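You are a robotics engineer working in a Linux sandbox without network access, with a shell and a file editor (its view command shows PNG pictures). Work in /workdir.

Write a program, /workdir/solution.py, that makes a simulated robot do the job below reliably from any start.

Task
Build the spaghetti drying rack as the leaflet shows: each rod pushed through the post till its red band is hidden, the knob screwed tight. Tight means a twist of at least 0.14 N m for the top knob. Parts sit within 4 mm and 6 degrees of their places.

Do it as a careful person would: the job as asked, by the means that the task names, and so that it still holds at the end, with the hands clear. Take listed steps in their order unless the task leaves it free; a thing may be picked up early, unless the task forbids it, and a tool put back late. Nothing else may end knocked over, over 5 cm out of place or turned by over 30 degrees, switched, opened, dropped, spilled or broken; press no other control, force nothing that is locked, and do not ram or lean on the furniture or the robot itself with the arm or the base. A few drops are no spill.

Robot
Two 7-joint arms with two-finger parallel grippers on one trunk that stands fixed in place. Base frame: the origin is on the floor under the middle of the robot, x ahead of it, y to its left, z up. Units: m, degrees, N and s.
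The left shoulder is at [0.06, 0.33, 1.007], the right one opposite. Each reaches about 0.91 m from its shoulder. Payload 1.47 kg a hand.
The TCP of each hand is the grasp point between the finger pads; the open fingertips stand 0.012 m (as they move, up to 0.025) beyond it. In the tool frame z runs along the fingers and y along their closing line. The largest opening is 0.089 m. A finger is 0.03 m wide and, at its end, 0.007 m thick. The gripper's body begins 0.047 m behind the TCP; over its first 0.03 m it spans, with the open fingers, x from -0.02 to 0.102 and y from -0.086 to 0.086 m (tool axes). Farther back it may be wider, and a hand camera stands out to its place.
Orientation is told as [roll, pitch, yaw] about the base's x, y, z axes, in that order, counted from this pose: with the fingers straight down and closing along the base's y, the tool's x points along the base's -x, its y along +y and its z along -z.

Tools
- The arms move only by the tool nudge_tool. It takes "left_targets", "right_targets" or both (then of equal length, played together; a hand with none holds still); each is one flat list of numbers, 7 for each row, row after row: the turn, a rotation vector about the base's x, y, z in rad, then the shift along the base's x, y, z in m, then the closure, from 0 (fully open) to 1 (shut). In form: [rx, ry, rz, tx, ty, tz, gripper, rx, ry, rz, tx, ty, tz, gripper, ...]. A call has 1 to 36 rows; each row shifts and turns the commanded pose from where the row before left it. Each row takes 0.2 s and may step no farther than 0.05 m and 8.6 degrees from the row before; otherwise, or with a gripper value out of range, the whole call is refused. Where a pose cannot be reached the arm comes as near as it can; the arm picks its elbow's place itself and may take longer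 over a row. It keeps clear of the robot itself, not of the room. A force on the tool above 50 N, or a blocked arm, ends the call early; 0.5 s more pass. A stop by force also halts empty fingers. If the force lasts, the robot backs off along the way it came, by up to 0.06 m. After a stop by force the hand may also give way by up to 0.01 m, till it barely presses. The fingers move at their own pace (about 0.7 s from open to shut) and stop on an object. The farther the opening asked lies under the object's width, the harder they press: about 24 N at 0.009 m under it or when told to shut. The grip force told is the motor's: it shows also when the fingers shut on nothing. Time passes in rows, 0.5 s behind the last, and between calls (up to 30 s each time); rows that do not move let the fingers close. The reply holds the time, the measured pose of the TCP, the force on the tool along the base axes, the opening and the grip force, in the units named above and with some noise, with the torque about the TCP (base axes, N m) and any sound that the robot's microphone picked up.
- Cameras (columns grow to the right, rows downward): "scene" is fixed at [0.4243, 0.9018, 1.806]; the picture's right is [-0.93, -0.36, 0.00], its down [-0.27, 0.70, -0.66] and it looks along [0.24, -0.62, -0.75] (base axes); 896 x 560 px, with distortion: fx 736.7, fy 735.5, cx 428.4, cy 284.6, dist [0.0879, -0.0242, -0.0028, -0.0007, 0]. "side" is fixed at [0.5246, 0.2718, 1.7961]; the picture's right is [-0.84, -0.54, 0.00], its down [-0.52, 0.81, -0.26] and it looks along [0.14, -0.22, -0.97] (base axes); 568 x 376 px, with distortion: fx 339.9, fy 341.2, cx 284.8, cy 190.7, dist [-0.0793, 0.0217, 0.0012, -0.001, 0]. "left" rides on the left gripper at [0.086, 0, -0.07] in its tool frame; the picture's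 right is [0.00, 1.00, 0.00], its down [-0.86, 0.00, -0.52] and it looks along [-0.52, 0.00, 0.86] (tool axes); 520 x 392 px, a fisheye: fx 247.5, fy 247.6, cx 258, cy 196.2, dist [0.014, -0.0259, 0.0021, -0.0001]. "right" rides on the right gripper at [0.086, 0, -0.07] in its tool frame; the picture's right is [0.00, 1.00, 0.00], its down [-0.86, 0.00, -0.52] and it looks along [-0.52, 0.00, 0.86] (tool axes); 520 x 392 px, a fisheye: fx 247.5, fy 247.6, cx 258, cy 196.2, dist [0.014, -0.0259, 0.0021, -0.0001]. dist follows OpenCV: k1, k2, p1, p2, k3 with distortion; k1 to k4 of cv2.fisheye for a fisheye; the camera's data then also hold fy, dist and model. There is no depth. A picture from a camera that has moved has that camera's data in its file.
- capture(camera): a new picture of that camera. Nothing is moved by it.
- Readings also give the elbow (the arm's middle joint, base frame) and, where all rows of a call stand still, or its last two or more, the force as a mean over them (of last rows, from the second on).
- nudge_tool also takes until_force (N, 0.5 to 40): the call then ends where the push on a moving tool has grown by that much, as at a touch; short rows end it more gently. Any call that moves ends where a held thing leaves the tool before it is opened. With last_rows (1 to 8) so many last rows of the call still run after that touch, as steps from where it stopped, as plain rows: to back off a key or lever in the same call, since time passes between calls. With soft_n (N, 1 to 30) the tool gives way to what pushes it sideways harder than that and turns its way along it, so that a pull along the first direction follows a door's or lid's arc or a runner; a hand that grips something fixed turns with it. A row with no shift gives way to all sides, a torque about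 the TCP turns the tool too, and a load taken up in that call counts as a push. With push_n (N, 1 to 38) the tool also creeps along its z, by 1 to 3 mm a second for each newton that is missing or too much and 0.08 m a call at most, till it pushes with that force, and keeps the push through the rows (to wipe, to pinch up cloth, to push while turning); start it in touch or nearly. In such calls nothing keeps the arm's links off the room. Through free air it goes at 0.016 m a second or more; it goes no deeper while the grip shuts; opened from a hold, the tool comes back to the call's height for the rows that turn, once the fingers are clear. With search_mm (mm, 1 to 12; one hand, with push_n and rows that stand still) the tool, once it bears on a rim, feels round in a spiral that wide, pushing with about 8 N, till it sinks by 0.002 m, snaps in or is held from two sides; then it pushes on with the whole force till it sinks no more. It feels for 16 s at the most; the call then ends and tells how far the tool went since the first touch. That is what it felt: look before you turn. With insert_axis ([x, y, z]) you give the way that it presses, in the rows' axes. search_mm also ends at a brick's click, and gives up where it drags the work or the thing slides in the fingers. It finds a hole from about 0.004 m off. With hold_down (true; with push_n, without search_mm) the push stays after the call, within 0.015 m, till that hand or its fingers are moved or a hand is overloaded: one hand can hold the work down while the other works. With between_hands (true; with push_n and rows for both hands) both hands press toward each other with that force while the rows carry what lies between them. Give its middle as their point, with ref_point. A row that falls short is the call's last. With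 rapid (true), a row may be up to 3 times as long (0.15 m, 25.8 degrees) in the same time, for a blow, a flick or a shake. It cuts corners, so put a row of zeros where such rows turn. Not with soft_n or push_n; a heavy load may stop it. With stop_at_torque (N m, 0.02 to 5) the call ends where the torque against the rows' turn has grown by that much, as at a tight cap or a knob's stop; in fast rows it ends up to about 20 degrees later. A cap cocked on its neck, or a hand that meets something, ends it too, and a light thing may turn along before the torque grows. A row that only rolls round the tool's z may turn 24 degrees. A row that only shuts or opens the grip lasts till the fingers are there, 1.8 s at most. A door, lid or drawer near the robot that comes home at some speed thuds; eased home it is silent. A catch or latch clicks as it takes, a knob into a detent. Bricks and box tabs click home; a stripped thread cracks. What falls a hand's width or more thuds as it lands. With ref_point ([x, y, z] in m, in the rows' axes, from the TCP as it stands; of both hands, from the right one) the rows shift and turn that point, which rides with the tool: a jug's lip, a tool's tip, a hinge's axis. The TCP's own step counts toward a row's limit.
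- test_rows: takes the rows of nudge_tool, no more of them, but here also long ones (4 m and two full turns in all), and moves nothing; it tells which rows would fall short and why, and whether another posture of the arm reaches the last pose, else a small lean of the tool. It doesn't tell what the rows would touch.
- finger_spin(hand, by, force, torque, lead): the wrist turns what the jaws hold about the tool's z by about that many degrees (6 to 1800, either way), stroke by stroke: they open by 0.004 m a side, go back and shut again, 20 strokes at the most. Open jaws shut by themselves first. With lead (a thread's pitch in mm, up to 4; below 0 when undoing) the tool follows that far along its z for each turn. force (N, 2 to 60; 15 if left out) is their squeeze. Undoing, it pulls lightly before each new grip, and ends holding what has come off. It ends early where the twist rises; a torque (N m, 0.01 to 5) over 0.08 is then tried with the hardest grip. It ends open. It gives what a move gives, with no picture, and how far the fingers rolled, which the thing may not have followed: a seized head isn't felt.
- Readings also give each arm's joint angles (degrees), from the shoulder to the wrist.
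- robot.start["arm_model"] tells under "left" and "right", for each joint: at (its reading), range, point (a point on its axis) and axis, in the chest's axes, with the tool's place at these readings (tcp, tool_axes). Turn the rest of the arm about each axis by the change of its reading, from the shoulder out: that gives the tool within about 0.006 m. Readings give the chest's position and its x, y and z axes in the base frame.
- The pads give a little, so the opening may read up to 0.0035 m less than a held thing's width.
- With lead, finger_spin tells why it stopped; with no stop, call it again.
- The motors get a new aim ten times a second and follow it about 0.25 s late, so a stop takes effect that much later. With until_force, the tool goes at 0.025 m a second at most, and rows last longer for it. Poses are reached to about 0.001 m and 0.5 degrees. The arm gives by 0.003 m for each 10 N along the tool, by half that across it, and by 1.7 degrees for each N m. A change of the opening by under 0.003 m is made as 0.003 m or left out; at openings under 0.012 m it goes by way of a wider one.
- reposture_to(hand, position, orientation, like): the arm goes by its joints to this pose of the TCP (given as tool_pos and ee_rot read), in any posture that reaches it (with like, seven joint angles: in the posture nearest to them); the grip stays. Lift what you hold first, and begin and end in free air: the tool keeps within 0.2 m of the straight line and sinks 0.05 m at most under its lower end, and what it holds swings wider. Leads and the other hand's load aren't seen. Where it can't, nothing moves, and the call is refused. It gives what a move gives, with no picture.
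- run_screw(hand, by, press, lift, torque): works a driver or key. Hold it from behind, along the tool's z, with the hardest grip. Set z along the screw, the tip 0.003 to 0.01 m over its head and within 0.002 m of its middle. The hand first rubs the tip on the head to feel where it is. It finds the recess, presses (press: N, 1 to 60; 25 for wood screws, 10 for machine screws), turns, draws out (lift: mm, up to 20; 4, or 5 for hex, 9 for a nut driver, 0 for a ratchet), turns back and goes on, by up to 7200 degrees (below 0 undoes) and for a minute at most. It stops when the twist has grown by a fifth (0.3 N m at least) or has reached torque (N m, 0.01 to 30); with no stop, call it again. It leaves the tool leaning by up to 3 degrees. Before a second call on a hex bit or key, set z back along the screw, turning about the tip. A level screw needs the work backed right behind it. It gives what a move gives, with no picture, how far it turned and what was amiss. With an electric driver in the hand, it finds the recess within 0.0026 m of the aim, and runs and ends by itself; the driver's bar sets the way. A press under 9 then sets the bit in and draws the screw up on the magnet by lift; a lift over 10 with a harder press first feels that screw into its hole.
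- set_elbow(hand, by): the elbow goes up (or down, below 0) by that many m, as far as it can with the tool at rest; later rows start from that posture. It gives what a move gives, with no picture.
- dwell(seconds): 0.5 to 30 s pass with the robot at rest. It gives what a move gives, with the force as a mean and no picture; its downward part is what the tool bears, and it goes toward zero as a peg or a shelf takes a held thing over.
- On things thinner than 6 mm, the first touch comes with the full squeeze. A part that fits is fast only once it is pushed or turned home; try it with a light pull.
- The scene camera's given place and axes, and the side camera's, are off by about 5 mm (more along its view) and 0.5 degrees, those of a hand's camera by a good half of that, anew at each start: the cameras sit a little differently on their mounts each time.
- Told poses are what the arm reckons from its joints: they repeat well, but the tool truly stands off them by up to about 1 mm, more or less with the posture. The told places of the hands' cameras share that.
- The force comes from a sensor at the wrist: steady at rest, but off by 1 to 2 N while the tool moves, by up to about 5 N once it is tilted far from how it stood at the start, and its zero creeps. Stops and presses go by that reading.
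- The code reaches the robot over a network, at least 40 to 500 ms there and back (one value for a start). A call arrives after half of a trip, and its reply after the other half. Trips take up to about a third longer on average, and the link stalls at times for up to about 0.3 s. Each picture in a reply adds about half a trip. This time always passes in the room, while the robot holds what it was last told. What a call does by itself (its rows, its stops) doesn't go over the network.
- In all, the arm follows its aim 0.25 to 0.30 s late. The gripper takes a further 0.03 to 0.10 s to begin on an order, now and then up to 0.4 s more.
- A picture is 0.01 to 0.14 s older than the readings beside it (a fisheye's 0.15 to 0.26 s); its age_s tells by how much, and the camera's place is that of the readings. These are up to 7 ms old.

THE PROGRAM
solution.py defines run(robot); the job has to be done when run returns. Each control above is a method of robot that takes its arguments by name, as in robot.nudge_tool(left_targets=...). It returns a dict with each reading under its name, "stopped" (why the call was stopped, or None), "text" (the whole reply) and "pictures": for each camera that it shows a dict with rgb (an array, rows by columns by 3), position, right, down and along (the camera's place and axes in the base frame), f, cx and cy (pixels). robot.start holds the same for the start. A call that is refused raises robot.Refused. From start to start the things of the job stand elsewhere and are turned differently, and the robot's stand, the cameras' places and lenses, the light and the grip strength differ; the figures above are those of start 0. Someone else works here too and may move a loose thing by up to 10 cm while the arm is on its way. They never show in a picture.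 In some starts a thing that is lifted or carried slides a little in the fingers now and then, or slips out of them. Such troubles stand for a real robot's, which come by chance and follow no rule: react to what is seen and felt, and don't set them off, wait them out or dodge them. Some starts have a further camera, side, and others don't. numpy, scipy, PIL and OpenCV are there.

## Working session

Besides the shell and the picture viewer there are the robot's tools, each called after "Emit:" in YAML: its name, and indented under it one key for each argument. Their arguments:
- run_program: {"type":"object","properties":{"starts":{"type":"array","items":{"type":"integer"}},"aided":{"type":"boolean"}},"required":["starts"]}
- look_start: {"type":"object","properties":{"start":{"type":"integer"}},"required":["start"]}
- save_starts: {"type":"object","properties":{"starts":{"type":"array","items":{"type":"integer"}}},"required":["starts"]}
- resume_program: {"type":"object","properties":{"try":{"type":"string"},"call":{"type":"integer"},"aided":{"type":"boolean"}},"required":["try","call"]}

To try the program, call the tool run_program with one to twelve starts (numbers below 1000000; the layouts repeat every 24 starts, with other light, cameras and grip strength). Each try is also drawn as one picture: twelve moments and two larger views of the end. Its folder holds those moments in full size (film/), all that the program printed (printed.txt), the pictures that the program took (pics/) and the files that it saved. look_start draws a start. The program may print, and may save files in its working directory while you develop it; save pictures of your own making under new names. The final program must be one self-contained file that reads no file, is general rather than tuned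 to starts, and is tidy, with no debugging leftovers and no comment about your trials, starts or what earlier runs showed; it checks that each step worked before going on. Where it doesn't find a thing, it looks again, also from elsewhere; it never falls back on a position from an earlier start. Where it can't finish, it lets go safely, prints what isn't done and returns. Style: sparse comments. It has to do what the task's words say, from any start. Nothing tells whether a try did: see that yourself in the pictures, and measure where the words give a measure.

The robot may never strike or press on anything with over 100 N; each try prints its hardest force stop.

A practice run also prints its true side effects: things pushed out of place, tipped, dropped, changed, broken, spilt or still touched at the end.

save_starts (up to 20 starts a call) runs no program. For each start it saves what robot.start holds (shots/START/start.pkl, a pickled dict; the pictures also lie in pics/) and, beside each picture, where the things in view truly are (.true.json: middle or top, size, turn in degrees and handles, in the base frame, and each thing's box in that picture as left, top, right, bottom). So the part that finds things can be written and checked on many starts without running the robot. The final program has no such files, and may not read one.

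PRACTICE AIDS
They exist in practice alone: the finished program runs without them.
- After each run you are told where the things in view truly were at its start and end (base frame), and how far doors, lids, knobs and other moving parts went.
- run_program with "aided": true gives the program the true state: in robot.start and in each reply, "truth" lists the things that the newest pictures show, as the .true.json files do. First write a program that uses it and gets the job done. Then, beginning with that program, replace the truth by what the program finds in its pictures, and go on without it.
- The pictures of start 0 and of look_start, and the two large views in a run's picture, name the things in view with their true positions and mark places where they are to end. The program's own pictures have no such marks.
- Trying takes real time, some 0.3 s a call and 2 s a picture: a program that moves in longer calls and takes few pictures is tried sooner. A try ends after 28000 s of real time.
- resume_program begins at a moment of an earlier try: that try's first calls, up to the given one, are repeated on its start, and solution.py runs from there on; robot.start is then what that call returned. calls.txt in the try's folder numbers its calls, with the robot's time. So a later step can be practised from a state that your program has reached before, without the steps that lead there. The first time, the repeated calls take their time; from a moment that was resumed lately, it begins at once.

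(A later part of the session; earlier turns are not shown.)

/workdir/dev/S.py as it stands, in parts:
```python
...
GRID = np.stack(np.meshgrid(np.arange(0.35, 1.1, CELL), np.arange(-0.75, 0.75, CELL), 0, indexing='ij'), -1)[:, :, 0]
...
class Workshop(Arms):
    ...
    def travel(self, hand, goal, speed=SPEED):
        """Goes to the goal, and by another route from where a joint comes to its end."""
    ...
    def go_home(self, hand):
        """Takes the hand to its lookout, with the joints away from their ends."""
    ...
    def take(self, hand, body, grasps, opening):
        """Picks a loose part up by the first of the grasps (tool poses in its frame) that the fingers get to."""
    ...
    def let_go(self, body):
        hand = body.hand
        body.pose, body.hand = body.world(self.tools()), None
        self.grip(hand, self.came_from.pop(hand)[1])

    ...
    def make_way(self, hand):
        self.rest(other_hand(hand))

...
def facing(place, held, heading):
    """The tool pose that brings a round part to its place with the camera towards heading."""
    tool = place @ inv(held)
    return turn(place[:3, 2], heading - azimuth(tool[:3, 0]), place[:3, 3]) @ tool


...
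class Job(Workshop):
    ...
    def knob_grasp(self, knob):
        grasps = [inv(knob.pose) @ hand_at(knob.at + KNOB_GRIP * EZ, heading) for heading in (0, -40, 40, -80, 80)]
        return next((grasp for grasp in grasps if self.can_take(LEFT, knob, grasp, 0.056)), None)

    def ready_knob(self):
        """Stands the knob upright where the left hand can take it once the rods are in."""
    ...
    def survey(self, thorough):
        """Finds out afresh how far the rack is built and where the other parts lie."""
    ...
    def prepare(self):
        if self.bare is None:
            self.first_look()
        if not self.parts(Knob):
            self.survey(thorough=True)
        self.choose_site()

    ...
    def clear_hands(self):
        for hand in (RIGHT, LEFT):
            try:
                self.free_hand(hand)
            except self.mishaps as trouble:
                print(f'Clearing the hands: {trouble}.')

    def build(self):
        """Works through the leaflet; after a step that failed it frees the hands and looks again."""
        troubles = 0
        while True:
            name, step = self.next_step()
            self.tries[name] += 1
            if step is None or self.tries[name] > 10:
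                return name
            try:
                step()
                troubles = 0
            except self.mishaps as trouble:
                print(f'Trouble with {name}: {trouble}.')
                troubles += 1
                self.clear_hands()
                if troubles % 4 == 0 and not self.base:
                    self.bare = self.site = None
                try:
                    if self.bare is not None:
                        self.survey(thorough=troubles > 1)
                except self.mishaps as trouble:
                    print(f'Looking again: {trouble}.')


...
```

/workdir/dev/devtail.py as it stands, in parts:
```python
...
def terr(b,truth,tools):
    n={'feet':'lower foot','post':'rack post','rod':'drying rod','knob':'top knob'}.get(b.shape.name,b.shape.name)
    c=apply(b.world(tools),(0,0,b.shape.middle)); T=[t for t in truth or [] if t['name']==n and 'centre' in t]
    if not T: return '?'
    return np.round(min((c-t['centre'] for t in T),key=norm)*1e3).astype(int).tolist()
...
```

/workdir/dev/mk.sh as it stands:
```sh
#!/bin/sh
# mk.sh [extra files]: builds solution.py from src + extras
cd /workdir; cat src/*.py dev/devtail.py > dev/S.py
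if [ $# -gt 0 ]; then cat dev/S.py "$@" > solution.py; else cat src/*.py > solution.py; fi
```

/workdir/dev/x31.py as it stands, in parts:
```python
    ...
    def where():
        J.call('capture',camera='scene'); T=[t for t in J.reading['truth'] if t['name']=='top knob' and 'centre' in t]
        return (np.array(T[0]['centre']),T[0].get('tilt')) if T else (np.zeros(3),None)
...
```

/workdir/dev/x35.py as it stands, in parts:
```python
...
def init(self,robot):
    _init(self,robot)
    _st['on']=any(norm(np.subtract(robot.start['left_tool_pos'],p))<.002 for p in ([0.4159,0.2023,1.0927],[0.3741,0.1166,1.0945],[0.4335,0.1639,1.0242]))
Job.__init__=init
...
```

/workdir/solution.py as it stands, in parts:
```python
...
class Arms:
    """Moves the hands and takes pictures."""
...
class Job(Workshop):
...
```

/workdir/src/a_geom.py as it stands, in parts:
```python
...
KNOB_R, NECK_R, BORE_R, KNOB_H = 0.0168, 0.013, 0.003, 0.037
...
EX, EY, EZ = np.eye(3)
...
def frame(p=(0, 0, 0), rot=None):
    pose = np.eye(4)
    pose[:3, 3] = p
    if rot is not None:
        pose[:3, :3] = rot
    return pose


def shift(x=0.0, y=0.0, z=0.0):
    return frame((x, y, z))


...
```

```bash
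cd /workdir; for d in runs/0[34][0-9]_start*; do f=$d/log.txt; [ -f $f ] || f=$d/printed.txt; n=$(grep -i "^Trouble.*\(left the tool\|slipped\)" $f | sed 's/Trouble with //; s/: the .* hand did not arrive (stopped in row / r/; s/ (.*//' | tr '\n' ';'); [ -n "$n" ] && echo "${d#runs/} $n"; done | cut -c1-200; ls -d runs/0[34][0-9]_start* | wc -l
```

```text
030_start137 the lower foot r19;rod 8 r5;
030_start139 rod 2 r5;
030_start140 the lower foot r19;the upper foot r7;rod 2 r5;rod 2 r6;rod 7 r5;
033_start144 rod 8 r6;
033_start145 the lower foot r6;
033_start148 rod 9 r4;rod 9 r6;rod 9 r5;
033_start152 the lower foot r4;
034_start161 rod 5 r5;rod 9 r5;
034_start164 the lower foot r7;rod 7 r6;
034_start175 rod 9 r4;
035_start174 the lower foot r19;
038_start202 rod 6 r6;rod 7 r6;
038_start205 rod 1 r6;rod 2 r6;rod 7 r4;
038_start208 the lower foot r9;
038_start212 rod 8 r6;
040_start202 rod 1 r8;
042_start145 the lower foot r6;the lower foot r13;
042_start154 rod 1 r6;
043_start145 standing the knob up before the lower foot r6;
043_start202 the lower foot r5;
043_start205 the lower foot r7;
043_start213 rod 1 r7;rod 7 r6;
043_start214 rod 6 r5;rod 8 r6;
043_start216 rod 7 r6;
044_start219 rod 7 r5;
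044_start222 rod 6 r9;rod 8 r6;
044_start228 the lower foot r17;
045_start229 rod 7 r5;
045_start234 rod 7 r10;rod 7 r6;
045_start237 rod 7 r12;rod 9 r9;
046_start213 the lower foot r5;rod 8 r5;
046_start260 rod 2 r6;rod 7 r5;
047_start266 the upper foot r4;
047_start269 the knob r11;
047_start270 rod 2 r6;rod 5 r6;the knob r17;
047_start272 standing the knob up before the lower foot r11;
047_start273 rod 8 r5;
129
```

```bash
cd /workdir; cat > dev/track.py <<'E'
_call2=Arms.call
def call2(self,control,**kw):
    r=_call2(self,control,**kw)
    if self.stopped and 'left the tool' in self.stopped and any(isinstance(b.shape,Knob) and b.hand for b in self.loose):
        print('DROP at',self.reading['time_s'],self.reading['left_tool_pos'],self.reading['left_ee_rot'],'w',self.reading['left_width'],self.text[-200:].replace('\n',' | '))
        for i in range(14):
            q=self.robot.capture(camera=('scene','left')[i%2 if i<4 else 0])
            print('   t',q['time_s'],[(t['centre'],t.get('tilt')) for t in q.get('truth',[]) if t['name']=='top knob' and 'centre' in t],[l for l in q['text'].split('\n') if 'ound' in l or 'heard' in l])
        raise SystemError('stop')
    return r
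Arms.call=call2
Job.clear_hands_=Job.clear_hands
E
sh dev/mk.sh dev/track.py; tail -3 solution.py
```

```text
    return r
Arms.call=call2
Job.clear_hands_=Job.clear_hands
```

Emit:
run_program:
  starts: [272,269,266]
  aided: true

```text
start 272: the program ran to its end; ended at 1652 s after 885 calls; force stops 0; side effects: none; picture: runs/048_start272/film.png
truly, at the start (base frame, m): lower foot middle [0.766, 0.075, 0.754], turned -89.0 degrees; upper foot middle [0.782, 0.275, 0.762], turned 0.0 degrees; rack post middle [0.751, 0.371, 0.766], turned -90.0 degrees; drying rod middle [0.748, -0.166, 0.766], turned -13.0 degrees; drying rod middle [0.742, -0.194, 0.766], turned -13.0 degrees; drying rod middle [0.735, -0.223, 0.766], turned -13.0 degrees; drying rod middle [0.728, -0.251, 0.766], turned -13.0 degrees; drying rod middle [0.721, -0.28, 0.766], turned -13.0 degrees; drying rod middle [0.715, -0.307, 0.766], turned -13.0 degrees; drying rod middle [0.708, -0.335, 0.766], turned -13.0 degrees; drying rod middle [0.701, -0.365, 0.766], turned -13.0 degrees; drying rod middle [0.695, -0.392, 0.766], turned -13.0 degrees; top knob middle [0.607, 0.165, 0.758], turned -42.0 degrees
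truly, at the end (base frame, m): lower foot middle [0.617, 0.088, 0.754], turned -180.0 degrees; upper foot middle [0.617, 0.088, 0.754], turned 91.0 degrees; rack post middle [0.617, 0.088, 0.903], turned 1.0 degrees; drying rod middle [0.617, 0.088, 0.866], turned -77.0 degrees; drying rod middle [0.616, 0.088, 0.887], turned -57.0 degrees; drying rod middle [0.616, 0.088, 0.908], turned -37.0 degrees; drying rod middle [0.616, 0.088, 0.929], turned -17.0 degrees; drying rod middle [0.616, 0.088, 0.95], turned 3.0 degrees; drying rod middle [0.617, 0.087, 0.971], turned 22.0 degrees; drying rod middle [0.616, 0.087, 0.992], turned 41.0 degrees; drying rod middle [0.617, 0.087, 1.013], turned 61.0 degrees; drying rod middle [0.616, 0.086, 1.034], turned 81.0 degrees; top knob middle [0.617, 0.088, 1.072], turned -175.0 degrees; rod board middle [0.72, -0.28, 0.753], turned -103.0 degrees; post board middle [0.75, 0.32, 0.751], turned -90.0 degrees
The rack is built and the knob is tight.

start 269: the program ran to its end; ended at 1313 s after 714 calls; force stops 0; side effects: none; picture: runs/048_start269/film.png
truly, at the start (base frame, m): lower foot middle [0.737, -0.006, 0.754], turned -111.0 degrees; upper foot middle [0.73, 0.224, 0.762], turned -1.0 degrees; rack post middle [0.701, 0.321, 0.766], turned -91.0 degrees; drying rod middle [0.733, -0.22, 0.766], turned -13.0 degrees; drying rod middle [0.727, -0.248, 0.766], turned -13.0 degrees; drying rod middle [0.72, -0.276, 0.766], turned -13.0 degrees; drying rod middle [0.714, -0.305, 0.766], turned -13.0 degrees; drying rod middle [0.707, -0.334, 0.766], turned -13.0 degrees; drying rod middle [0.701, -0.361, 0.766], turned -13.0 degrees; drying rod middle [0.695, -0.39, 0.766], turned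 -13.0 degrees; drying rod middle [0.688, -0.419, 0.766], turned -13.0 degrees; drying rod middle [0.682, -0.446, 0.766], turned -13.0 degrees; top knob middle [0.564, 0.27, 0.766], turned 159.0 degrees; post board middle [0.7, 0.27, 0.751], turned -91.0 degrees
truly, at the end (base frame, m): lower foot middle [0.595, 0.041, 0.754], turned 1.0 degrees; upper foot middle [0.596, 0.041, 0.754], turned 91.0 degrees; rack post middle [0.596, 0.041, 0.903], turned 2.0 degrees; drying rod middle [0.596, 0.04, 0.866], turned -79.0 degrees; drying rod middle [0.596, 0.041, 0.887], turned -59.0 degrees; drying rod middle [0.597, 0.04, 0.908], turned -39.0 degrees; drying rod middle [0.596, 0.041, 0.929], turned -19.0 degrees; drying rod middle [0.597, 0.041, 0.95], turned 1.0 degrees; drying rod middle [0.597, 0.041, 0.971], turned 21.0 degrees; drying rod middle [0.597, 0.042, 0.992], turned 41.0 degrees; drying rod middle [0.596, 0.042, 1.013], turned 60.0 degrees; drying rod middle [0.596, 0.042, 1.034], turned 81.0 degrees; top knob middle [0.596, 0.041, 1.072], turned 161.0 degrees; rod board middle [0.707, -0.333, 0.753], turned -103.0 degrees; post board middle [0.7, 0.27, 0.751], turned -91.0 degrees
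The rack is built and the knob is tight.

start 266: the program ran to its end; ended at 1167 s after 677 calls; force stops 0; side effects: none; picture: runs/048_start266/film.png
truly, at the start (base frame, m): lower foot middle [0.719, 0.102, 0.754], turned -101.0 degrees; upper foot middle [0.722, 0.329, 0.762], turned 1.0 degrees; rack post middle [0.689, 0.425, 0.766], turned -89.0 degrees; drying rod middle [0.721, -0.115, 0.766], turned -18.0 degrees; drying rod middle [0.712, -0.143, 0.766], turned -18.0 degrees; drying rod middle [0.704, -0.17, 0.766], turned -18.0 degrees; drying rod middle [0.695, -0.198, 0.766], turned -18.0 degrees; drying rod middle [0.686, -0.227, 0.766], turned -18.0 degrees; drying rod middle [0.677, -0.253, 0.766], turned -18.0 degrees; drying rod middle [0.668, -0.281, 0.766], turned -18.0 degrees; drying rod middle [0.659, -0.31, 0.766], turned -18.0 degrees; drying rod middle [0.651, -0.336, 0.766], turned -18.0 degrees; top knob middle [0.547, 0.326, 0.766], turned -179.0 degrees; rod board middle [0.686, -0.226, 0.753], turned -108.0 degrees
truly, at the end (base frame, m): lower foot middle [0.605, 0.118, 0.754], turned 4.0 degrees; upper foot middle [0.605, 0.118, 0.754], turned 93.0 degrees; rack post middle [0.605, 0.118, 0.903], turned 5.0 degrees; drying rod middle [0.605, 0.117, 0.866], turned -73.0 degrees; drying rod middle [0.605, 0.118, 0.887], turned -53.0 degrees; drying rod middle [0.605, 0.118, 0.908], turned -33.0 degrees; drying rod middle [0.606, 0.118, 0.929], turned -14.0 degrees; drying rod middle [0.605, 0.118, 0.95], turned 6.0 degrees; drying rod middle [0.605, 0.119, 0.971], turned 25.0 degrees; drying rod middle [0.606, 0.119, 0.992], turned 45.0 degrees; drying rod middle [0.605, 0.118, 1.013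], turned 64.0 degrees; drying rod middle [0.605, 0.12, 1.034], turned 85.0 degrees; top knob middle [0.605, 0.118, 1.072], turned -176.0 degrees; post board middle [0.689, 0.373, 0.751], turned -89.0 degrees; rod board middle [0.685, -0.226, 0.753], turned -108.0 degrees
truly, parts that move: brown carton back bottom flap turns from 90 (shut) to 0 (open) degrees: 0 at the start, 0 to 0 on the way, 0 at the end; brown carton left bottom flap turns from 90 (shut) to 0 (open) degrees: 0 at the start, 0 to 0 on the way, 0 at the end
The rack is built and the knob is tight.
```

```bash
cd /workdir; for d in runs/04[3-8]_start*; do f=$d/log.txt; [ -f $f ] || continue; s=${d##*start}; echo "$((s%24)) ${d#runs/} $(grep -a "knob_at" $f | sed 's/.*mid \[\(.*\)\] axis \[\(.*\)\]/(\1|\2)/' | tr -s ' ' | sed 's/ 0\.7[0-9]* *|/|/' | tr '\n' ' ')"; done | sort -n | awk '!seen[$1]++' | cut -c1-260
```

```text
0 043_start216 (0.541 0.214|-0.01 -0.01 -1. ) (0.541 0.214|-0.01 0.01 -1. ) (0.62 0.582| 0.76 -0.65 -0. ) (0.619 0.509|-0.02 -0.01 1. ) (0.619 0.509|-0.03 -0. 1. ) 
1 043_start145 (0.551 0.283| 0.02 -0.01 1. ) (0.552 0.282|-0.02 0.01 1. ) (0.565 0.286|-0.05 0.02 1. ) (1.104 0.032| 0.49 0.87 -0.04) (0.565 0.286|-0.04 0.02 1. ) (0.621 0.51|-0.02 0. 1. ) 
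2 043_start218 ( 0.669 -0.265| 0.31 0.92 -0.23) ( 0.665 -0.127 0.809| 0.09 -0.99 -0.05) ( 0.647 -0.285 0.801|0.34 0.94 0.04) (0.556 0.328|0.17 0.06 0.98) ( 0.688 -0.141 0.804|-0.97 0.22 0.05) (0.549 0.325| 0.02 -0.04 1. ) (0.549 0.325|-0.08 -0.01 1. ) (0.621 0
3 044_start219 (0.524 0.338|0.03 0.03 1. ) (0.525 0.338|-0.06 0.01 1. ) 
4 044_start220 (0.532 0.352| 0.04 -0.02 1. ) (0.534 0.353|-0.05 -0.01 1. ) 
5 044_start221 (0.562 0.27| 0.01 -0. 1. ) (0.563 0.271|-0.03 0. 1. ) 
6 044_start222 (0.547 0.225|0.02 0.01 1. ) (0.548 0.225|-0.07 0.06 1. ) (0.621 0.457|-0.05 0.01 1. ) (0.622 0.458|-0.03 -0. 1. ) 
7 044_start223 (0.545 0.208|-0.02 -0.01 -1. ) (0.544 0.208|-0.02 0.01 -1. ) (0.613 0.574| 0.78 -0.62 -0.02) (0.62 0.51|-0.04 -0. 1. ) (0.62 0.51|-0.03 -0. 1. ) 
8 044_start224 (0.606 0.165| 0.03 -0.03 -1. ) ( 0.773 -0.18|0.03 0.99 0.15) ( 0.721 -0.386| 0.48 0.88 -0.03) (0.605 0.165|-0.01 0.02 -1. ) (0.607 0.165| 0.06 -0.01 -1. ) ( 0.743 -0.265| 0.03 1. -0.02) (0.605 0.166| 0.03 0.07 -1. ) (0.639 0.53| 0.75 -0.66 -0.03
9 044_start225 (0.531 0.333|0.03 0.01 1. ) (0.531 0.333|-0.02 -0.01 1. ) 
10 043_start202 (0.568 0.271| 0.01 -0. 1. ) (0.569 0.27|-0.05 -0.02 1. ) 
11 044_start227 (0.549 0.334| 0. -0.01 1. ) (0.55 0.335|-0.01 -0.01 1. ) (0.549 0.335|-0.06 0.02 1. ) 
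12 044_start228 (0.536 0.219|0.03 0.06 1. ) (0.537 0.221|-0.08 0.04 1. ) (0.622 0.456|-0.01 0.06 1. ) (0.623 0.455|-0.07 0.05 1. ) 
13 043_start133 (0.541 0.409| 0.02 -0.01 1. ) 
14 045_start230 (0.522 0.254|0. 0.02 1. ) (0.523 0.255|-0.01 -0. 1. ) 
15 043_start207 (0.554 0.322|0.01 0.01 1. ) (0.554 0.322|-0.05 0. 1. ) (0.622 0.547|-0.02 0.01 1. ) (0.622 0.546|-0.04 0.04 1. ) 
16 045_start232 (0.551 0.286|0.02 0.01 1. ) (0.551 0.286|-0.05 0. 1. ) (0.622 0.51|-0.05 0. 1. ) (0.622 0.51|-0.04 -0. 1. ) 
17 044_start233 (0.522 0.231|-0. -0.01 -1. ) ( 0.739 -0.344| 0.96 -0.23 -0.18) (0.522 0.231|-0. 0.01 -1. ) (0.623 0.586| 0.76 -0.66 -0.02) (0.619 0.511|-0.05 0.02 1. ) (0.619 0.511|-0.06 0.02 1. ) 
18 043_start210 (0.821 0.224|-0.51 -0.86 0. ) (0.821 0.224|-0.5 -0.87 0.03) (0.627 0.593|0.02 0.06 1. ) (0.633 0.598| 0.73 -0.69 -0.02) ( 0.714 -0.164|1. 0.08 0.04) (0.633 0.598| 0.72 -0.69 -0.01) (0.619 0.511|-0.03 0.03 1. ) (0.619 0.511|-0.03 0.03 1. ) 
19 044_start235 (0.607 0.347|-0.01 -0.03 1. ) (0.607 0.347|-0.08 0.04 1. ) 
20 045_start236 (0.547 0.207|-0. -0.02 -1. ) (0.547 0.207|-0. 0. -1.) (0.621 0.582| 0.77 -0.64 -0.02) (0.62 0.51|-0.04 0.03 1. ) (0.62 0.511|-0.04 0.01 1. ) 
21 043_start213 (0.555 0.408| 0.03 -0.01 1. ) (0.556 0.407|-0.04 0.02 1. ) 
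22 043_start214 (0.555 0.356| 0.03 -0. 1. ) (0.556 0.354|-0.04 0.02 1. ) 
23 043_start215 (0.558 0.324|0.02 0.01 1. ) (0.558 0.323|-0.03 0. 1. ) 
```

```bash
cd /workdir; cat > dev/drop.py <<'E'
def _run(robot):
    J=Job(robot); J.prepare()
    out=open('drops.txt','w')
    for h in (0.05,0.1,0.2,0.33,0.1,0.2,0.33,0.05,0.33,0.2):
        for _ in range(4):
            try:
                knob=J.ready_knob(); break
            except Failed as e:
                print('ready',e); J.clear_hands(); J.survey(True)
        J.make_way(LEFT)
        J.take(LEFT,knob,[J.knob_grasp(knob)],0.056)
        room,inset=J.room([knob])
        c=np.where((inset>0.1)&(inset<0.25)&(GRID[...,1]>0)&(GRID[...,1]<0.55),room,0); p=GRID.reshape(-1,3)[c.argmax()]
        J.travel(LEFT,facing(frame(p+(J.table+h)*EZ),knob.pose,0))
        J.let_go(knob); t0=J.reading['time_s']; tr=[]
        for i in range(12):
            q=robot.capture(camera=('scene','left')[i%2])
            k=[t for t in q.get('truth',[]) if t['name']=='top knob' and 'centre' in t]
            if k: tr.append((round(q['time_s']-t0,1),k[0]['centre'],k[0].get('tilt')))
        print('DROP',h,np.round(p,3),*tr,file=out); out.flush()
        J.go_home(LEFT); q=robot.capture(camera='scene')
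        k=[t for t in q.get('truth',[]) if t['name']=='top knob' and 'centre' in t]
        print('   end',k and k[0]['centre'],file=out); out.flush()
        if not k or k[0]['centre'][2]<0.7: return
        knob.pose=frame(k[0]['centre'])@shift(z=-KNOB_H/2)
E
sh dev/mk.sh dev/drop.py
```

```text
(no output)
```

Emit:
run_program:
  starts: [3,4,9,23]
  aided: true

```text
start 3: the program ran to its end; ended at 124 s after 54 calls; force stops 0; side effects: none; picture: runs/049_start3/film.png
truly, at the start (base frame, m): lower foot middle [0.735, 0.121, 0.754], turned -75.0 degrees; upper foot middle [0.726, 0.328, 0.762], turned 3.0 degrees; rack post middle [0.69, 0.423, 0.766], turned -87.0 degrees; drying rod middle [0.742, -0.136, 0.766], turned -11.0 degrees; drying rod middle [0.737, -0.165, 0.766], turned -11.0 degrees; drying rod middle [0.732, -0.193, 0.766], turned -11.0 degrees; drying rod middle [0.726, -0.222, 0.766], turned -11.0 degrees; drying rod middle [0.721, -0.252, 0.766], turned -11.0 degrees; drying rod middle [0.715, -0.279, 0.766], turned -11.0 degrees; drying rod middle [0.71, -0.307, 0.766], turned -11.0 degrees; drying rod middle [0.705, -0.337, 0.766], turned -11.0 degrees; drying rod middle [0.699, -0.364, 0.766], turned -11.0 degrees; top knob middle [0.524, 0.339, 0.766], turned 123.0 degrees; tumbler middle [0.416, -0.764, 0.674], turned 180.0 degrees; post board middle [0.692, 0.372, 0.751], turned -87.0 degrees; bread roll middle [0.586, -0.749, 0.658]
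truly, at the end (base frame, m): lower foot middle [0.735, 0.121, 0.754], turned -75.0 degrees; upper foot middle [0.726, 0.328, 0.762], turned 3.0 degrees; rack post middle [0.69, 0.423, 0.766], turned -87.0 degrees; drying rod middle [0.742, -0.136, 0.766], turned -11.0 degrees; drying rod middle [0.737, -0.165, 0.766], turned -11.0 degrees; drying rod middle [0.732, -0.193, 0.766], turned -11.0 degrees; drying rod middle [0.726, -0.222, 0.766], turned -11.0 degrees; drying rod middle [0.721, -0.252, 0.766], turned -11.0 degrees; drying rod middle [0.715, -0.279, 0.766], turned -11.0 degrees; drying rod middle [0.71, -0.307, 0.766], turned -11.0 degrees; drying rod middle [0.705, -0.337, 0.766], turned -11.0 degrees; drying rod middle [0.699, -0.364, 0.766], turned -11.0 degrees; top knob middle [0.601, 0.1, 0.759], turned -135.0 degrees; rod board middle [0.721, -0.251, 0.753], turned -101.0 degrees; post board middle [0.692, 0.372, 0.751], turned -87.0 degrees

start 4: the program ran to its end; ended at 128 s after 58 calls; force stops 0; side effects: none; picture: runs/049_start4/film.png
truly, at the start (base frame, m): lower foot middle [0.704, 0.117, 0.754], turned -111.0 degrees; upper foot middle [0.732, 0.325, 0.762], turned 0.0 degrees; rack post middle [0.701, 0.421, 0.766], turned -90.0 degrees; drying rod middle [0.632, -0.151, 0.766], turned 15.0 degrees; drying rod middle [0.639, -0.179, 0.766], turned 15.0 degrees; drying rod middle [0.647, -0.207, 0.766], turned 15.0 degrees; drying rod middle [0.654, -0.235, 0.766], turned 15.0 degrees; drying rod middle [0.662, -0.265, 0.766], turned 15.0 degrees; drying rod middle [0.669, -0.291, 0.766], turned 15.0 degrees; drying rod middle [0.677, -0.319, 0.766], turned 15.0 degrees; drying rod middle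 [0.685, -0.349, 0.766], turned 15.0 degrees; drying rod middle [0.692, -0.375, 0.766], turned 15.0 degrees; top knob middle [0.534, 0.354, 0.766], turned -74.0 degrees; rod board middle [0.662, -0.264, 0.753], turned -75.0 degrees
truly, at the end (base frame, m): lower foot middle [0.704, 0.117, 0.754], turned -111.0 degrees; upper foot middle [0.732, 0.325, 0.762], turned 0.0 degrees; rack post middle [0.701, 0.421, 0.766], turned -90.0 degrees; drying rod middle [0.632, -0.151, 0.766], turned 15.0 degrees; drying rod middle [0.639, -0.179, 0.766], turned 15.0 degrees; drying rod middle [0.647, -0.207, 0.766], turned 15.0 degrees; drying rod middle [0.654, -0.235, 0.766], turned 15.0 degrees; drying rod middle [0.662, -0.265, 0.766], turned 15.0 degrees; drying rod middle [0.669, -0.291, 0.766], turned 15.0 degrees; drying rod middle [0.677, -0.319, 0.766], turned 15.0 degrees; drying rod middle [0.685, -0.349, 0.766], turned 15.0 degrees; drying rod middle [0.692, -0.375, 0.766], turned 15.0 degrees; top knob middle [0.699, 0.226, 0.759], turned -90.0 degrees; post board middle [0.7, 0.37, 0.751], turned -90.0 degrees; rod board middle [0.662, -0.264, 0.753], turned -75.0 degrees; rack leaflet middle [1.02, 0.112, 0.873], turned -93.0 degrees

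start 9: the program ran to its end; ended at 135 s after 54 calls; force stops 0; side effects: none; picture: runs/049_start9/film.png
truly, at the start (base frame, m): lower foot middle [0.733, 0.104, 0.754], turned -107.0 degrees; upper foot middle [0.732, 0.325, 0.762], turned 0.0 degrees; rack post middle [0.701, 0.421, 0.766], turned -90.0 degrees; drying rod middle [0.654, -0.099, 0.766], turned 0.0 degrees; drying rod middle [0.654, -0.128, 0.766], turned 0.0 degrees; drying rod middle [0.654, -0.157, 0.766], turned 0.0 degrees; drying rod middle [0.655, -0.186, 0.766], turned 0.0 degrees; drying rod middle [0.655, -0.217, 0.766], turned 0.0 degrees; drying rod middle [0.655, -0.244, 0.766], turned 0.0 degrees; drying rod middle [0.655, -0.273, 0.766], turned 0.0 degrees; drying rod middle [0.655, -0.304, 0.766], turned 0.0 degrees; drying rod middle [0.656, -0.331, 0.766], turned 0.0 degrees; top knob middle [0.531, 0.334, 0.766], turned -174.0 degrees; rod board middle [0.655, -0.216, 0.753], turned -90.0 degrees
truly, at the end (base frame, m): lower foot middle [0.733, 0.104, 0.754], turned -107.0 degrees; upper foot middle [0.732, 0.325, 0.762], turned 0.0 degrees; rack post middle [0.701, 0.421, 0.766], turned -90.0 degrees; drying rod middle [0.654, -0.099, 0.766], turned 0.0 degrees; drying rod middle [0.654, -0.128, 0.766], turned 0.0 degrees; drying rod middle [0.654, -0.157, 0.766], turned 0.0 degrees; drying rod middle [0.655, -0.186, 0.766], turned 0.0 degrees; drying rod middle [0.655, -0.217, 0.766], turned 0.0 degrees; drying rod middle [0.655, -0.244, 0.766], turned 0.0 degrees; drying rod middle [0.655, -0.273, 0.766], turned 0.0 degrees; drying rod middle [0.655, -0.304, 0.766], turned 0.0 degrees; drying rod middle [0.656, -0.331, 0.766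], turned 0.0 degrees; top knob middle [0.63, 0.234, 0.757], turned 119.0 degrees; post board middle [0.7, 0.37, 0.751], turned -90.0 degrees; rod board middle [0.655, -0.216, 0.753], turned -90.0 degrees; rack leaflet middle [1.04, 0.099, 0.873], turned -84.0 degrees

start 23: the program ran to its end; ended at 108 s after 45 calls; force stops 0; side effects: none; picture: runs/049_start23/film.png
truly, at the start (base frame, m): lower foot middle [0.715, 0.121, 0.754], turned -111.0 degrees; upper foot middle [0.732, 0.325, 0.762], turned 0.0 degrees; rack post middle [0.701, 0.421, 0.766], turned -90.0 degrees; drying rod middle [0.669, -0.117, 0.766], turned 5.0 degrees; drying rod middle [0.671, -0.146, 0.766], turned 5.0 degrees; drying rod middle [0.673, -0.175, 0.766], turned 5.0 degrees; drying rod middle [0.676, -0.204, 0.766], turned 5.0 degrees; drying rod middle [0.678, -0.234, 0.766], turned 5.0 degrees; drying rod middle [0.681, -0.262, 0.766], turned 5.0 degrees; drying rod middle [0.683, -0.29, 0.766], turned 5.0 degrees; drying rod middle [0.686, -0.321, 0.766], turned 5.0 degrees; drying rod middle [0.688, -0.348, 0.766], turned 5.0 degrees; top knob middle [0.557, 0.325, 0.766], turned 180.0 degrees; rod board middle [0.678, -0.233, 0.753], turned -85.0 degrees
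truly, at the end (base frame, m): lower foot middle [0.715, 0.121, 0.754], turned -111.0 degrees; upper foot middle [0.732, 0.325, 0.762], turned 0.0 degrees; rack post middle [0.701, 0.421, 0.766], turned -90.0 degrees; drying rod middle [0.669, -0.117, 0.766], turned 5.0 degrees; drying rod middle [0.671, -0.146, 0.766], turned 5.0 degrees; drying rod middle [0.673, -0.175, 0.766], turned 5.0 degrees; drying rod middle [0.676, -0.204, 0.766], turned 5.0 degrees; drying rod middle [0.678, -0.234, 0.766], turned 5.0 degrees; drying rod middle [0.681, -0.262, 0.766], turned 5.0 degrees; drying rod middle [0.683, -0.29, 0.766], turned 5.0 degrees; drying rod middle [0.686, -0.321, 0.766], turned 5.0 degrees; drying rod middle [0.688, -0.348, 0.766], turned 5.0 degrees; top knob middle [0.555, 0.375, 0.766], turned -178.0 degrees; post board middle [0.7, 0.37, 0.751], turned -90.0 degrees; rod board middle [0.678, -0.233, 0.753], turned -85.0 degrees
```

```bash
cd /workdir; for d in runs/049*; do echo $d; cat $d/drops.txt | cut -c1-420; done
```

```text
runs/049_start23
runs/049_start3
runs/049_start4
runs/049_start9
```

```bash
cd /workdir; for d in runs/049*; do echo $d; ls $d | tr '\n' ' ' | cut -c1-200; echo; cat $d/drops.txt; tail -4 $d/log.txt | cut -c1-200; done
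```

```text
runs/049_start23
calls.txt drops.txt film film.png log.txt pics printed.txt solution.py v001.pkl v002.pkl v003.pkl v004.pkl v005.pkl v006.pkl v007.pkl v008.pkl v009.pkl v010.pkl v011.pkl v012.pkl v013.pkl 

    raise Failed(f'the {body.shape.name} is not where it was')
<run_path>.Failed: the knob is not where it was

real 166
runs/049_start3
calls.txt drops.txt film film.png log.txt pics printed.txt solution.py v001.pkl v002.pkl v003.pkl v004.pkl v005.pkl v006.pkl v007.pkl v008.pkl v009.pkl v010.pkl v011.pkl v012.pkl v013.pkl v014.pkl 

                           ~^^^^^^^^^^
KeyError: 'time_s'

real 184
runs/049_start4
calls.txt drops.txt film film.png log.txt pics printed.txt solution.py v001.pkl v002.pkl v003.pkl v004.pkl v005.pkl v006.pkl v007.pkl v008.pkl v009.pkl v010.pkl v011.pkl v012.pkl v013.pkl v014.pkl 

                           ~^^^^^^^^^^
KeyError: 'time_s'

real 183
runs/049_start9
calls.txt drops.txt film film.png log.txt pics printed.txt solution.py v001.pkl v002.pkl v003.pkl v004.pkl v005.pkl v006.pkl v007.pkl v008.pkl v009.pkl v010.pkl v011.pkl v012.pkl v013.pkl v014.pkl 

                           ~^^^^^^^^^^
KeyError: 'time_s'

real 194
```

```bash
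cd /workdir; sed -i "s/round(q\['time_s'\]-t0,1)/i/; s/J=Job(robot); J.prepare()/J=Job(robot); J.prepare(); print(sorted(robot.capture(camera='scene')), robot.capture(camera='scene')['text'][:300])/; s/J.take(LEFT,knob,\[J.knob_grasp(knob)\],0.056)/J.take(LEFT,knob,[J.knob_grasp(knob)],0.056)/; s/for h in (0.05,0.1,0.2,0.33,0.1,0.2,0.33,0.05,0.33,0.2)/for h in (0.33,0.15,0.33,0.05,0.33,0.15,0.33,0.05,0.33,0.15)/" dev/drop.py; sed -i "s/print('   t',q\['time_s'\],/print('   t',i,/" dev/track.py; sh dev/mk.sh dev/drop.py; grep -a "knob_at\|refit" runs/049_start23/log.txt | cut -c1-200
```

```text
  knob_at 0.67 mid [0.557 0.325 0.767] axis [-0.01 -0.    1.  ]
  knob_at 0.23 mid [ 0.718 -0.354  0.751] axis [0.94 0.35 0.01]
  knob_at 0.78 mid [0.557 0.325 0.766] axis [-0.04  0.01  1.  ]
  v12 refit knob 0.77 [-0.2  0.  -0.9]mm [ 0.  0. -0.]deg err [-1, 0, -1]
  v13 refit knob 0.04 [-0.1  0.  -0.1]mm [ 0.  0. -0.]deg err [1, -50, -1]
    self.refit(views + [self.look(hand)], body)
  File "solution.py", line 1331, in refit
```

Emit:
run_program:
  starts: [3,4,9,21]
  aided: true

```text
start 3: the program ran to its end; ended at 128 s after 67 calls; force stops 0; side effects: none; picture: runs/050_start3/film.png
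truly, at the start (base frame, m): lower foot middle [0.735, 0.121, 0.754], turned -75.0 degrees; upper foot middle [0.726, 0.328, 0.762], turned 3.0 degrees; rack post middle [0.69, 0.423, 0.766], turned -87.0 degrees; drying rod middle [0.742, -0.136, 0.766], turned -11.0 degrees; drying rod middle [0.737, -0.165, 0.766], turned -11.0 degrees; drying rod middle [0.732, -0.193, 0.766], turned -11.0 degrees; drying rod middle [0.726, -0.222, 0.766], turned -11.0 degrees; drying rod middle [0.721, -0.252, 0.766], turned -11.0 degrees; drying rod middle [0.715, -0.279, 0.766], turned -11.0 degrees; drying rod middle [0.71, -0.307, 0.766], turned -11.0 degrees; drying rod middle [0.705, -0.337, 0.766], turned -11.0 degrees; drying rod middle [0.699, -0.364, 0.766], turned -11.0 degrees; top knob middle [0.524, 0.339, 0.766], turned 123.0 degrees; tumbler middle [0.416, -0.764, 0.674], turned 180.0 degrees; post board middle [0.692, 0.372, 0.751], turned -87.0 degrees; bread roll middle [0.586, -0.749, 0.658]
truly, at the end (base frame, m): lower foot middle [0.735, 0.121, 0.754], turned -75.0 degrees; upper foot middle [0.726, 0.328, 0.762], turned 3.0 degrees; rack post middle [0.69, 0.423, 0.766], turned -87.0 degrees; drying rod middle [0.742, -0.136, 0.766], turned -11.0 degrees; drying rod middle [0.737, -0.165, 0.766], turned -11.0 degrees; drying rod middle [0.732, -0.193, 0.766], turned -11.0 degrees; drying rod middle [0.726, -0.222, 0.766], turned -11.0 degrees; drying rod middle [0.721, -0.252, 0.766], turned -11.0 degrees; drying rod middle [0.715, -0.279, 0.766], turned -11.0 degrees; drying rod middle [0.71, -0.307, 0.766], turned -11.0 degrees; drying rod middle [0.705, -0.337, 0.766], turned -11.0 degrees; drying rod middle [0.699, -0.364, 0.766], turned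 -11.0 degrees; top knob middle [0.648, 0.241, 0.758], turned -13.0 degrees; rod board middle [0.721, -0.251, 0.753], turned -101.0 degrees

start 4: the program ran to its end; ended at 132 s after 71 calls; force stops 0; side effects: drier knob on the floor; picture: runs/050_start4/film.png
truly, at the start (base frame, m): lower foot middle [0.704, 0.117, 0.754], turned -111.0 degrees; upper foot middle [0.732, 0.325, 0.762], turned 0.0 degrees; rack post middle [0.701, 0.421, 0.766], turned -90.0 degrees; drying rod middle [0.632, -0.151, 0.766], turned 15.0 degrees; drying rod middle [0.639, -0.179, 0.766], turned 15.0 degrees; drying rod middle [0.647, -0.207, 0.766], turned 15.0 degrees; drying rod middle [0.654, -0.235, 0.766], turned 15.0 degrees; drying rod middle [0.662, -0.265, 0.766], turned 15.0 degrees; drying rod middle [0.669, -0.291, 0.766], turned 15.0 degrees; drying rod middle [0.677, -0.319, 0.766], turned 15.0 degrees; drying rod middle [0.685, -0.349, 0.766], turned 15.0 degrees; drying rod middle [0.692, -0.375, 0.766], turned 15.0 degrees; top knob middle [0.534, 0.354, 0.766], turned -74.0 degrees; rod board middle [0.662, -0.264, 0.753], turned -75.0 degrees
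truly, at the end (base frame, m): lower foot middle [0.704, 0.117, 0.754], turned -111.0 degrees; upper foot middle [0.732, 0.325, 0.762], turned 0.0 degrees; rack post middle [0.701, 0.421, 0.766], turned -90.0 degrees; drying rod middle [0.632, -0.151, 0.766], turned 15.0 degrees; drying rod middle [0.639, -0.179, 0.766], turned 15.0 degrees; drying rod middle [0.647, -0.207, 0.766], turned 15.0 degrees; drying rod middle [0.654, -0.235, 0.766], turned 15.0 degrees; drying rod middle [0.662, -0.265, 0.766], turned 15.0 degrees; drying rod middle [0.669, -0.291, 0.766], turned 15.0 degrees; drying rod middle [0.677, -0.319, 0.766], turned 15.0 degrees; drying rod middle [0.685, -0.349, 0.766], turned 15.0 degrees; drying rod middle [0.692, -0.375, 0.766], turned 15.0 degrees; top knob middle [-0.097, -0.245, 0.018], turned 42.0 degrees; rod board middle [0.662, -0.264, 0.753], turned -75.0 degrees; post board middle [0.7, 0.37, 0.751], turned -90.0 degrees

start 9: the program ran to its end; ended at 142 s after 67 calls; force stops 0; side effects: drier knob on the floor; picture: runs/050_start9/film.png
truly, at the start (base frame, m): lower foot middle [0.733, 0.104, 0.754], turned -107.0 degrees; upper foot middle [0.732, 0.325, 0.762], turned 0.0 degrees; rack post middle [0.701, 0.421, 0.766], turned -90.0 degrees; drying rod middle [0.654, -0.099, 0.766], turned 0.0 degrees; drying rod middle [0.654, -0.128, 0.766], turned 0.0 degrees; drying rod middle [0.654, -0.157, 0.766], turned 0.0 degrees; drying rod middle [0.655, -0.186, 0.766], turned 0.0 degrees; drying rod middle [0.655, -0.217, 0.766], turned 0.0 degrees; drying rod middle [0.655, -0.244, 0.766], turned 0.0 degrees; drying rod middle [0.655, -0.273, 0.766], turned 0.0 degrees; drying rod middle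 [0.655, -0.304, 0.766], turned 0.0 degrees; drying rod middle [0.656, -0.331, 0.766], turned 0.0 degrees; top knob middle [0.531, 0.334, 0.766], turned -174.0 degrees; rod board middle [0.655, -0.216, 0.753], turned -90.0 degrees
truly, at the end (base frame, m): lower foot middle [0.733, 0.104, 0.754], turned -107.0 degrees; upper foot middle [0.732, 0.325, 0.762], turned 0.0 degrees; rack post middle [0.701, 0.421, 0.766], turned -90.0 degrees; drying rod middle [0.654, -0.099, 0.766], turned 0.0 degrees; drying rod middle [0.654, -0.128, 0.766], turned 0.0 degrees; drying rod middle [0.654, -0.157, 0.766], turned 0.0 degrees; drying rod middle [0.655, -0.186, 0.766], turned 0.0 degrees; drying rod middle [0.655, -0.217, 0.766], turned 0.0 degrees; drying rod middle [0.655, -0.244, 0.766], turned 0.0 degrees; drying rod middle [0.655, -0.273, 0.766], turned 0.0 degrees; drying rod middle [0.655, -0.304, 0.766], turned 0.0 degrees; drying rod middle [0.656, -0.331, 0.766], turned 0.0 degrees; top knob middle [-0.023, 0.327, 0.017], turned -177.0 degrees; rod board middle [0.655, -0.216, 0.753], turned -90.0 degrees; post board middle [0.7, 0.37, 0.751], turned -90.0 degrees

start 21: the program ran to its end; ended at 125 s after 61 calls; force stops 0; side effects: none; picture: runs/050_start21/film.png
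truly, at the start (base frame, m): lower foot middle [0.73, 0.128, 0.754], turned -86.0 degrees; upper foot middle [0.752, 0.373, 0.762], turned 177.0 degrees; rack post middle [0.698, 0.467, 0.766], turned -91.0 degrees; drying rod middle [0.703, -0.095, 0.766], turned -3.0 degrees; drying rod middle [0.702, -0.124, 0.766], turned -3.0 degrees; drying rod middle [0.701, -0.153, 0.766], turned -3.0 degrees; drying rod middle [0.699, -0.182, 0.766], turned -3.0 degrees; drying rod middle [0.698, -0.212, 0.766], turned -3.0 degrees; drying rod middle [0.697, -0.24, 0.766], turned -3.0 degrees; drying rod middle [0.695, -0.269, 0.766], turned -3.0 degrees; drying rod middle [0.694, -0.299, 0.766], turned -3.0 degrees; drying rod middle [0.693, -0.326, 0.766], turned -3.0 degrees; top knob middle [0.556, 0.407, 0.766], turned -20.0 degrees; tumbler middle [0.416, -0.714, 0.674], turned 180.0 degrees; bread roll middle [0.586, -0.699, 0.658]; bread plate middle [0.586, -0.699, 0.638], turned 180.0 degrees
truly, at the end (base frame, m): lower foot middle [0.73, 0.128, 0.754], turned -86.0 degrees; upper foot middle [0.752, 0.373, 0.762], turned 177.0 degrees; rack post middle [0.698, 0.467, 0.766], turned -91.0 degrees; drying rod middle [0.703, -0.095, 0.766], turned -3.0 degrees; drying rod middle [0.702, -0.124, 0.766], turned -3.0 degrees; drying rod middle [0.701, -0.153, 0.766], turned -3.0 degrees; drying rod middle [0.699, -0.182, 0.766], turned -3.0 degrees; drying rod middle [0.698, -0.212, 0.766], turned -3.0 degrees; drying rod middle [0.697, -0.24, 0.766], turned -3.0 degrees; drying rod middle [0.695, -0.269, 0.766], turned -3.0 degrees; drying rod middle [0.694, -0.299, 0.766], turned -3.0 degrees; drying rod middle [0.693, -0.326, 0.766], turned -3.0 degrees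; top knob middle [0.603, 0.302, 0.757], turned -44.0 degrees; rod board middle [0.698, -0.211, 0.753], turned -93.0 degrees
```

```bash
cd /workdir; for d in runs/050*; do echo $d; cat $d/drops.txt | sed 's/, None//g; s/0\././g' | cut -c1-330; tail -3 $d/log.txt | head -1 | cut -c1-200; done
```

```text
runs/050_start21
TypeError: print() got multiple values for keyword argument 'file'
runs/050_start3
TypeError: print() got multiple values for keyword argument 'file'
runs/050_start4
TypeError: print() got multiple values for keyword argument 'file'
runs/050_start9
TypeError: print() got multiple values for keyword argument 'file'
```

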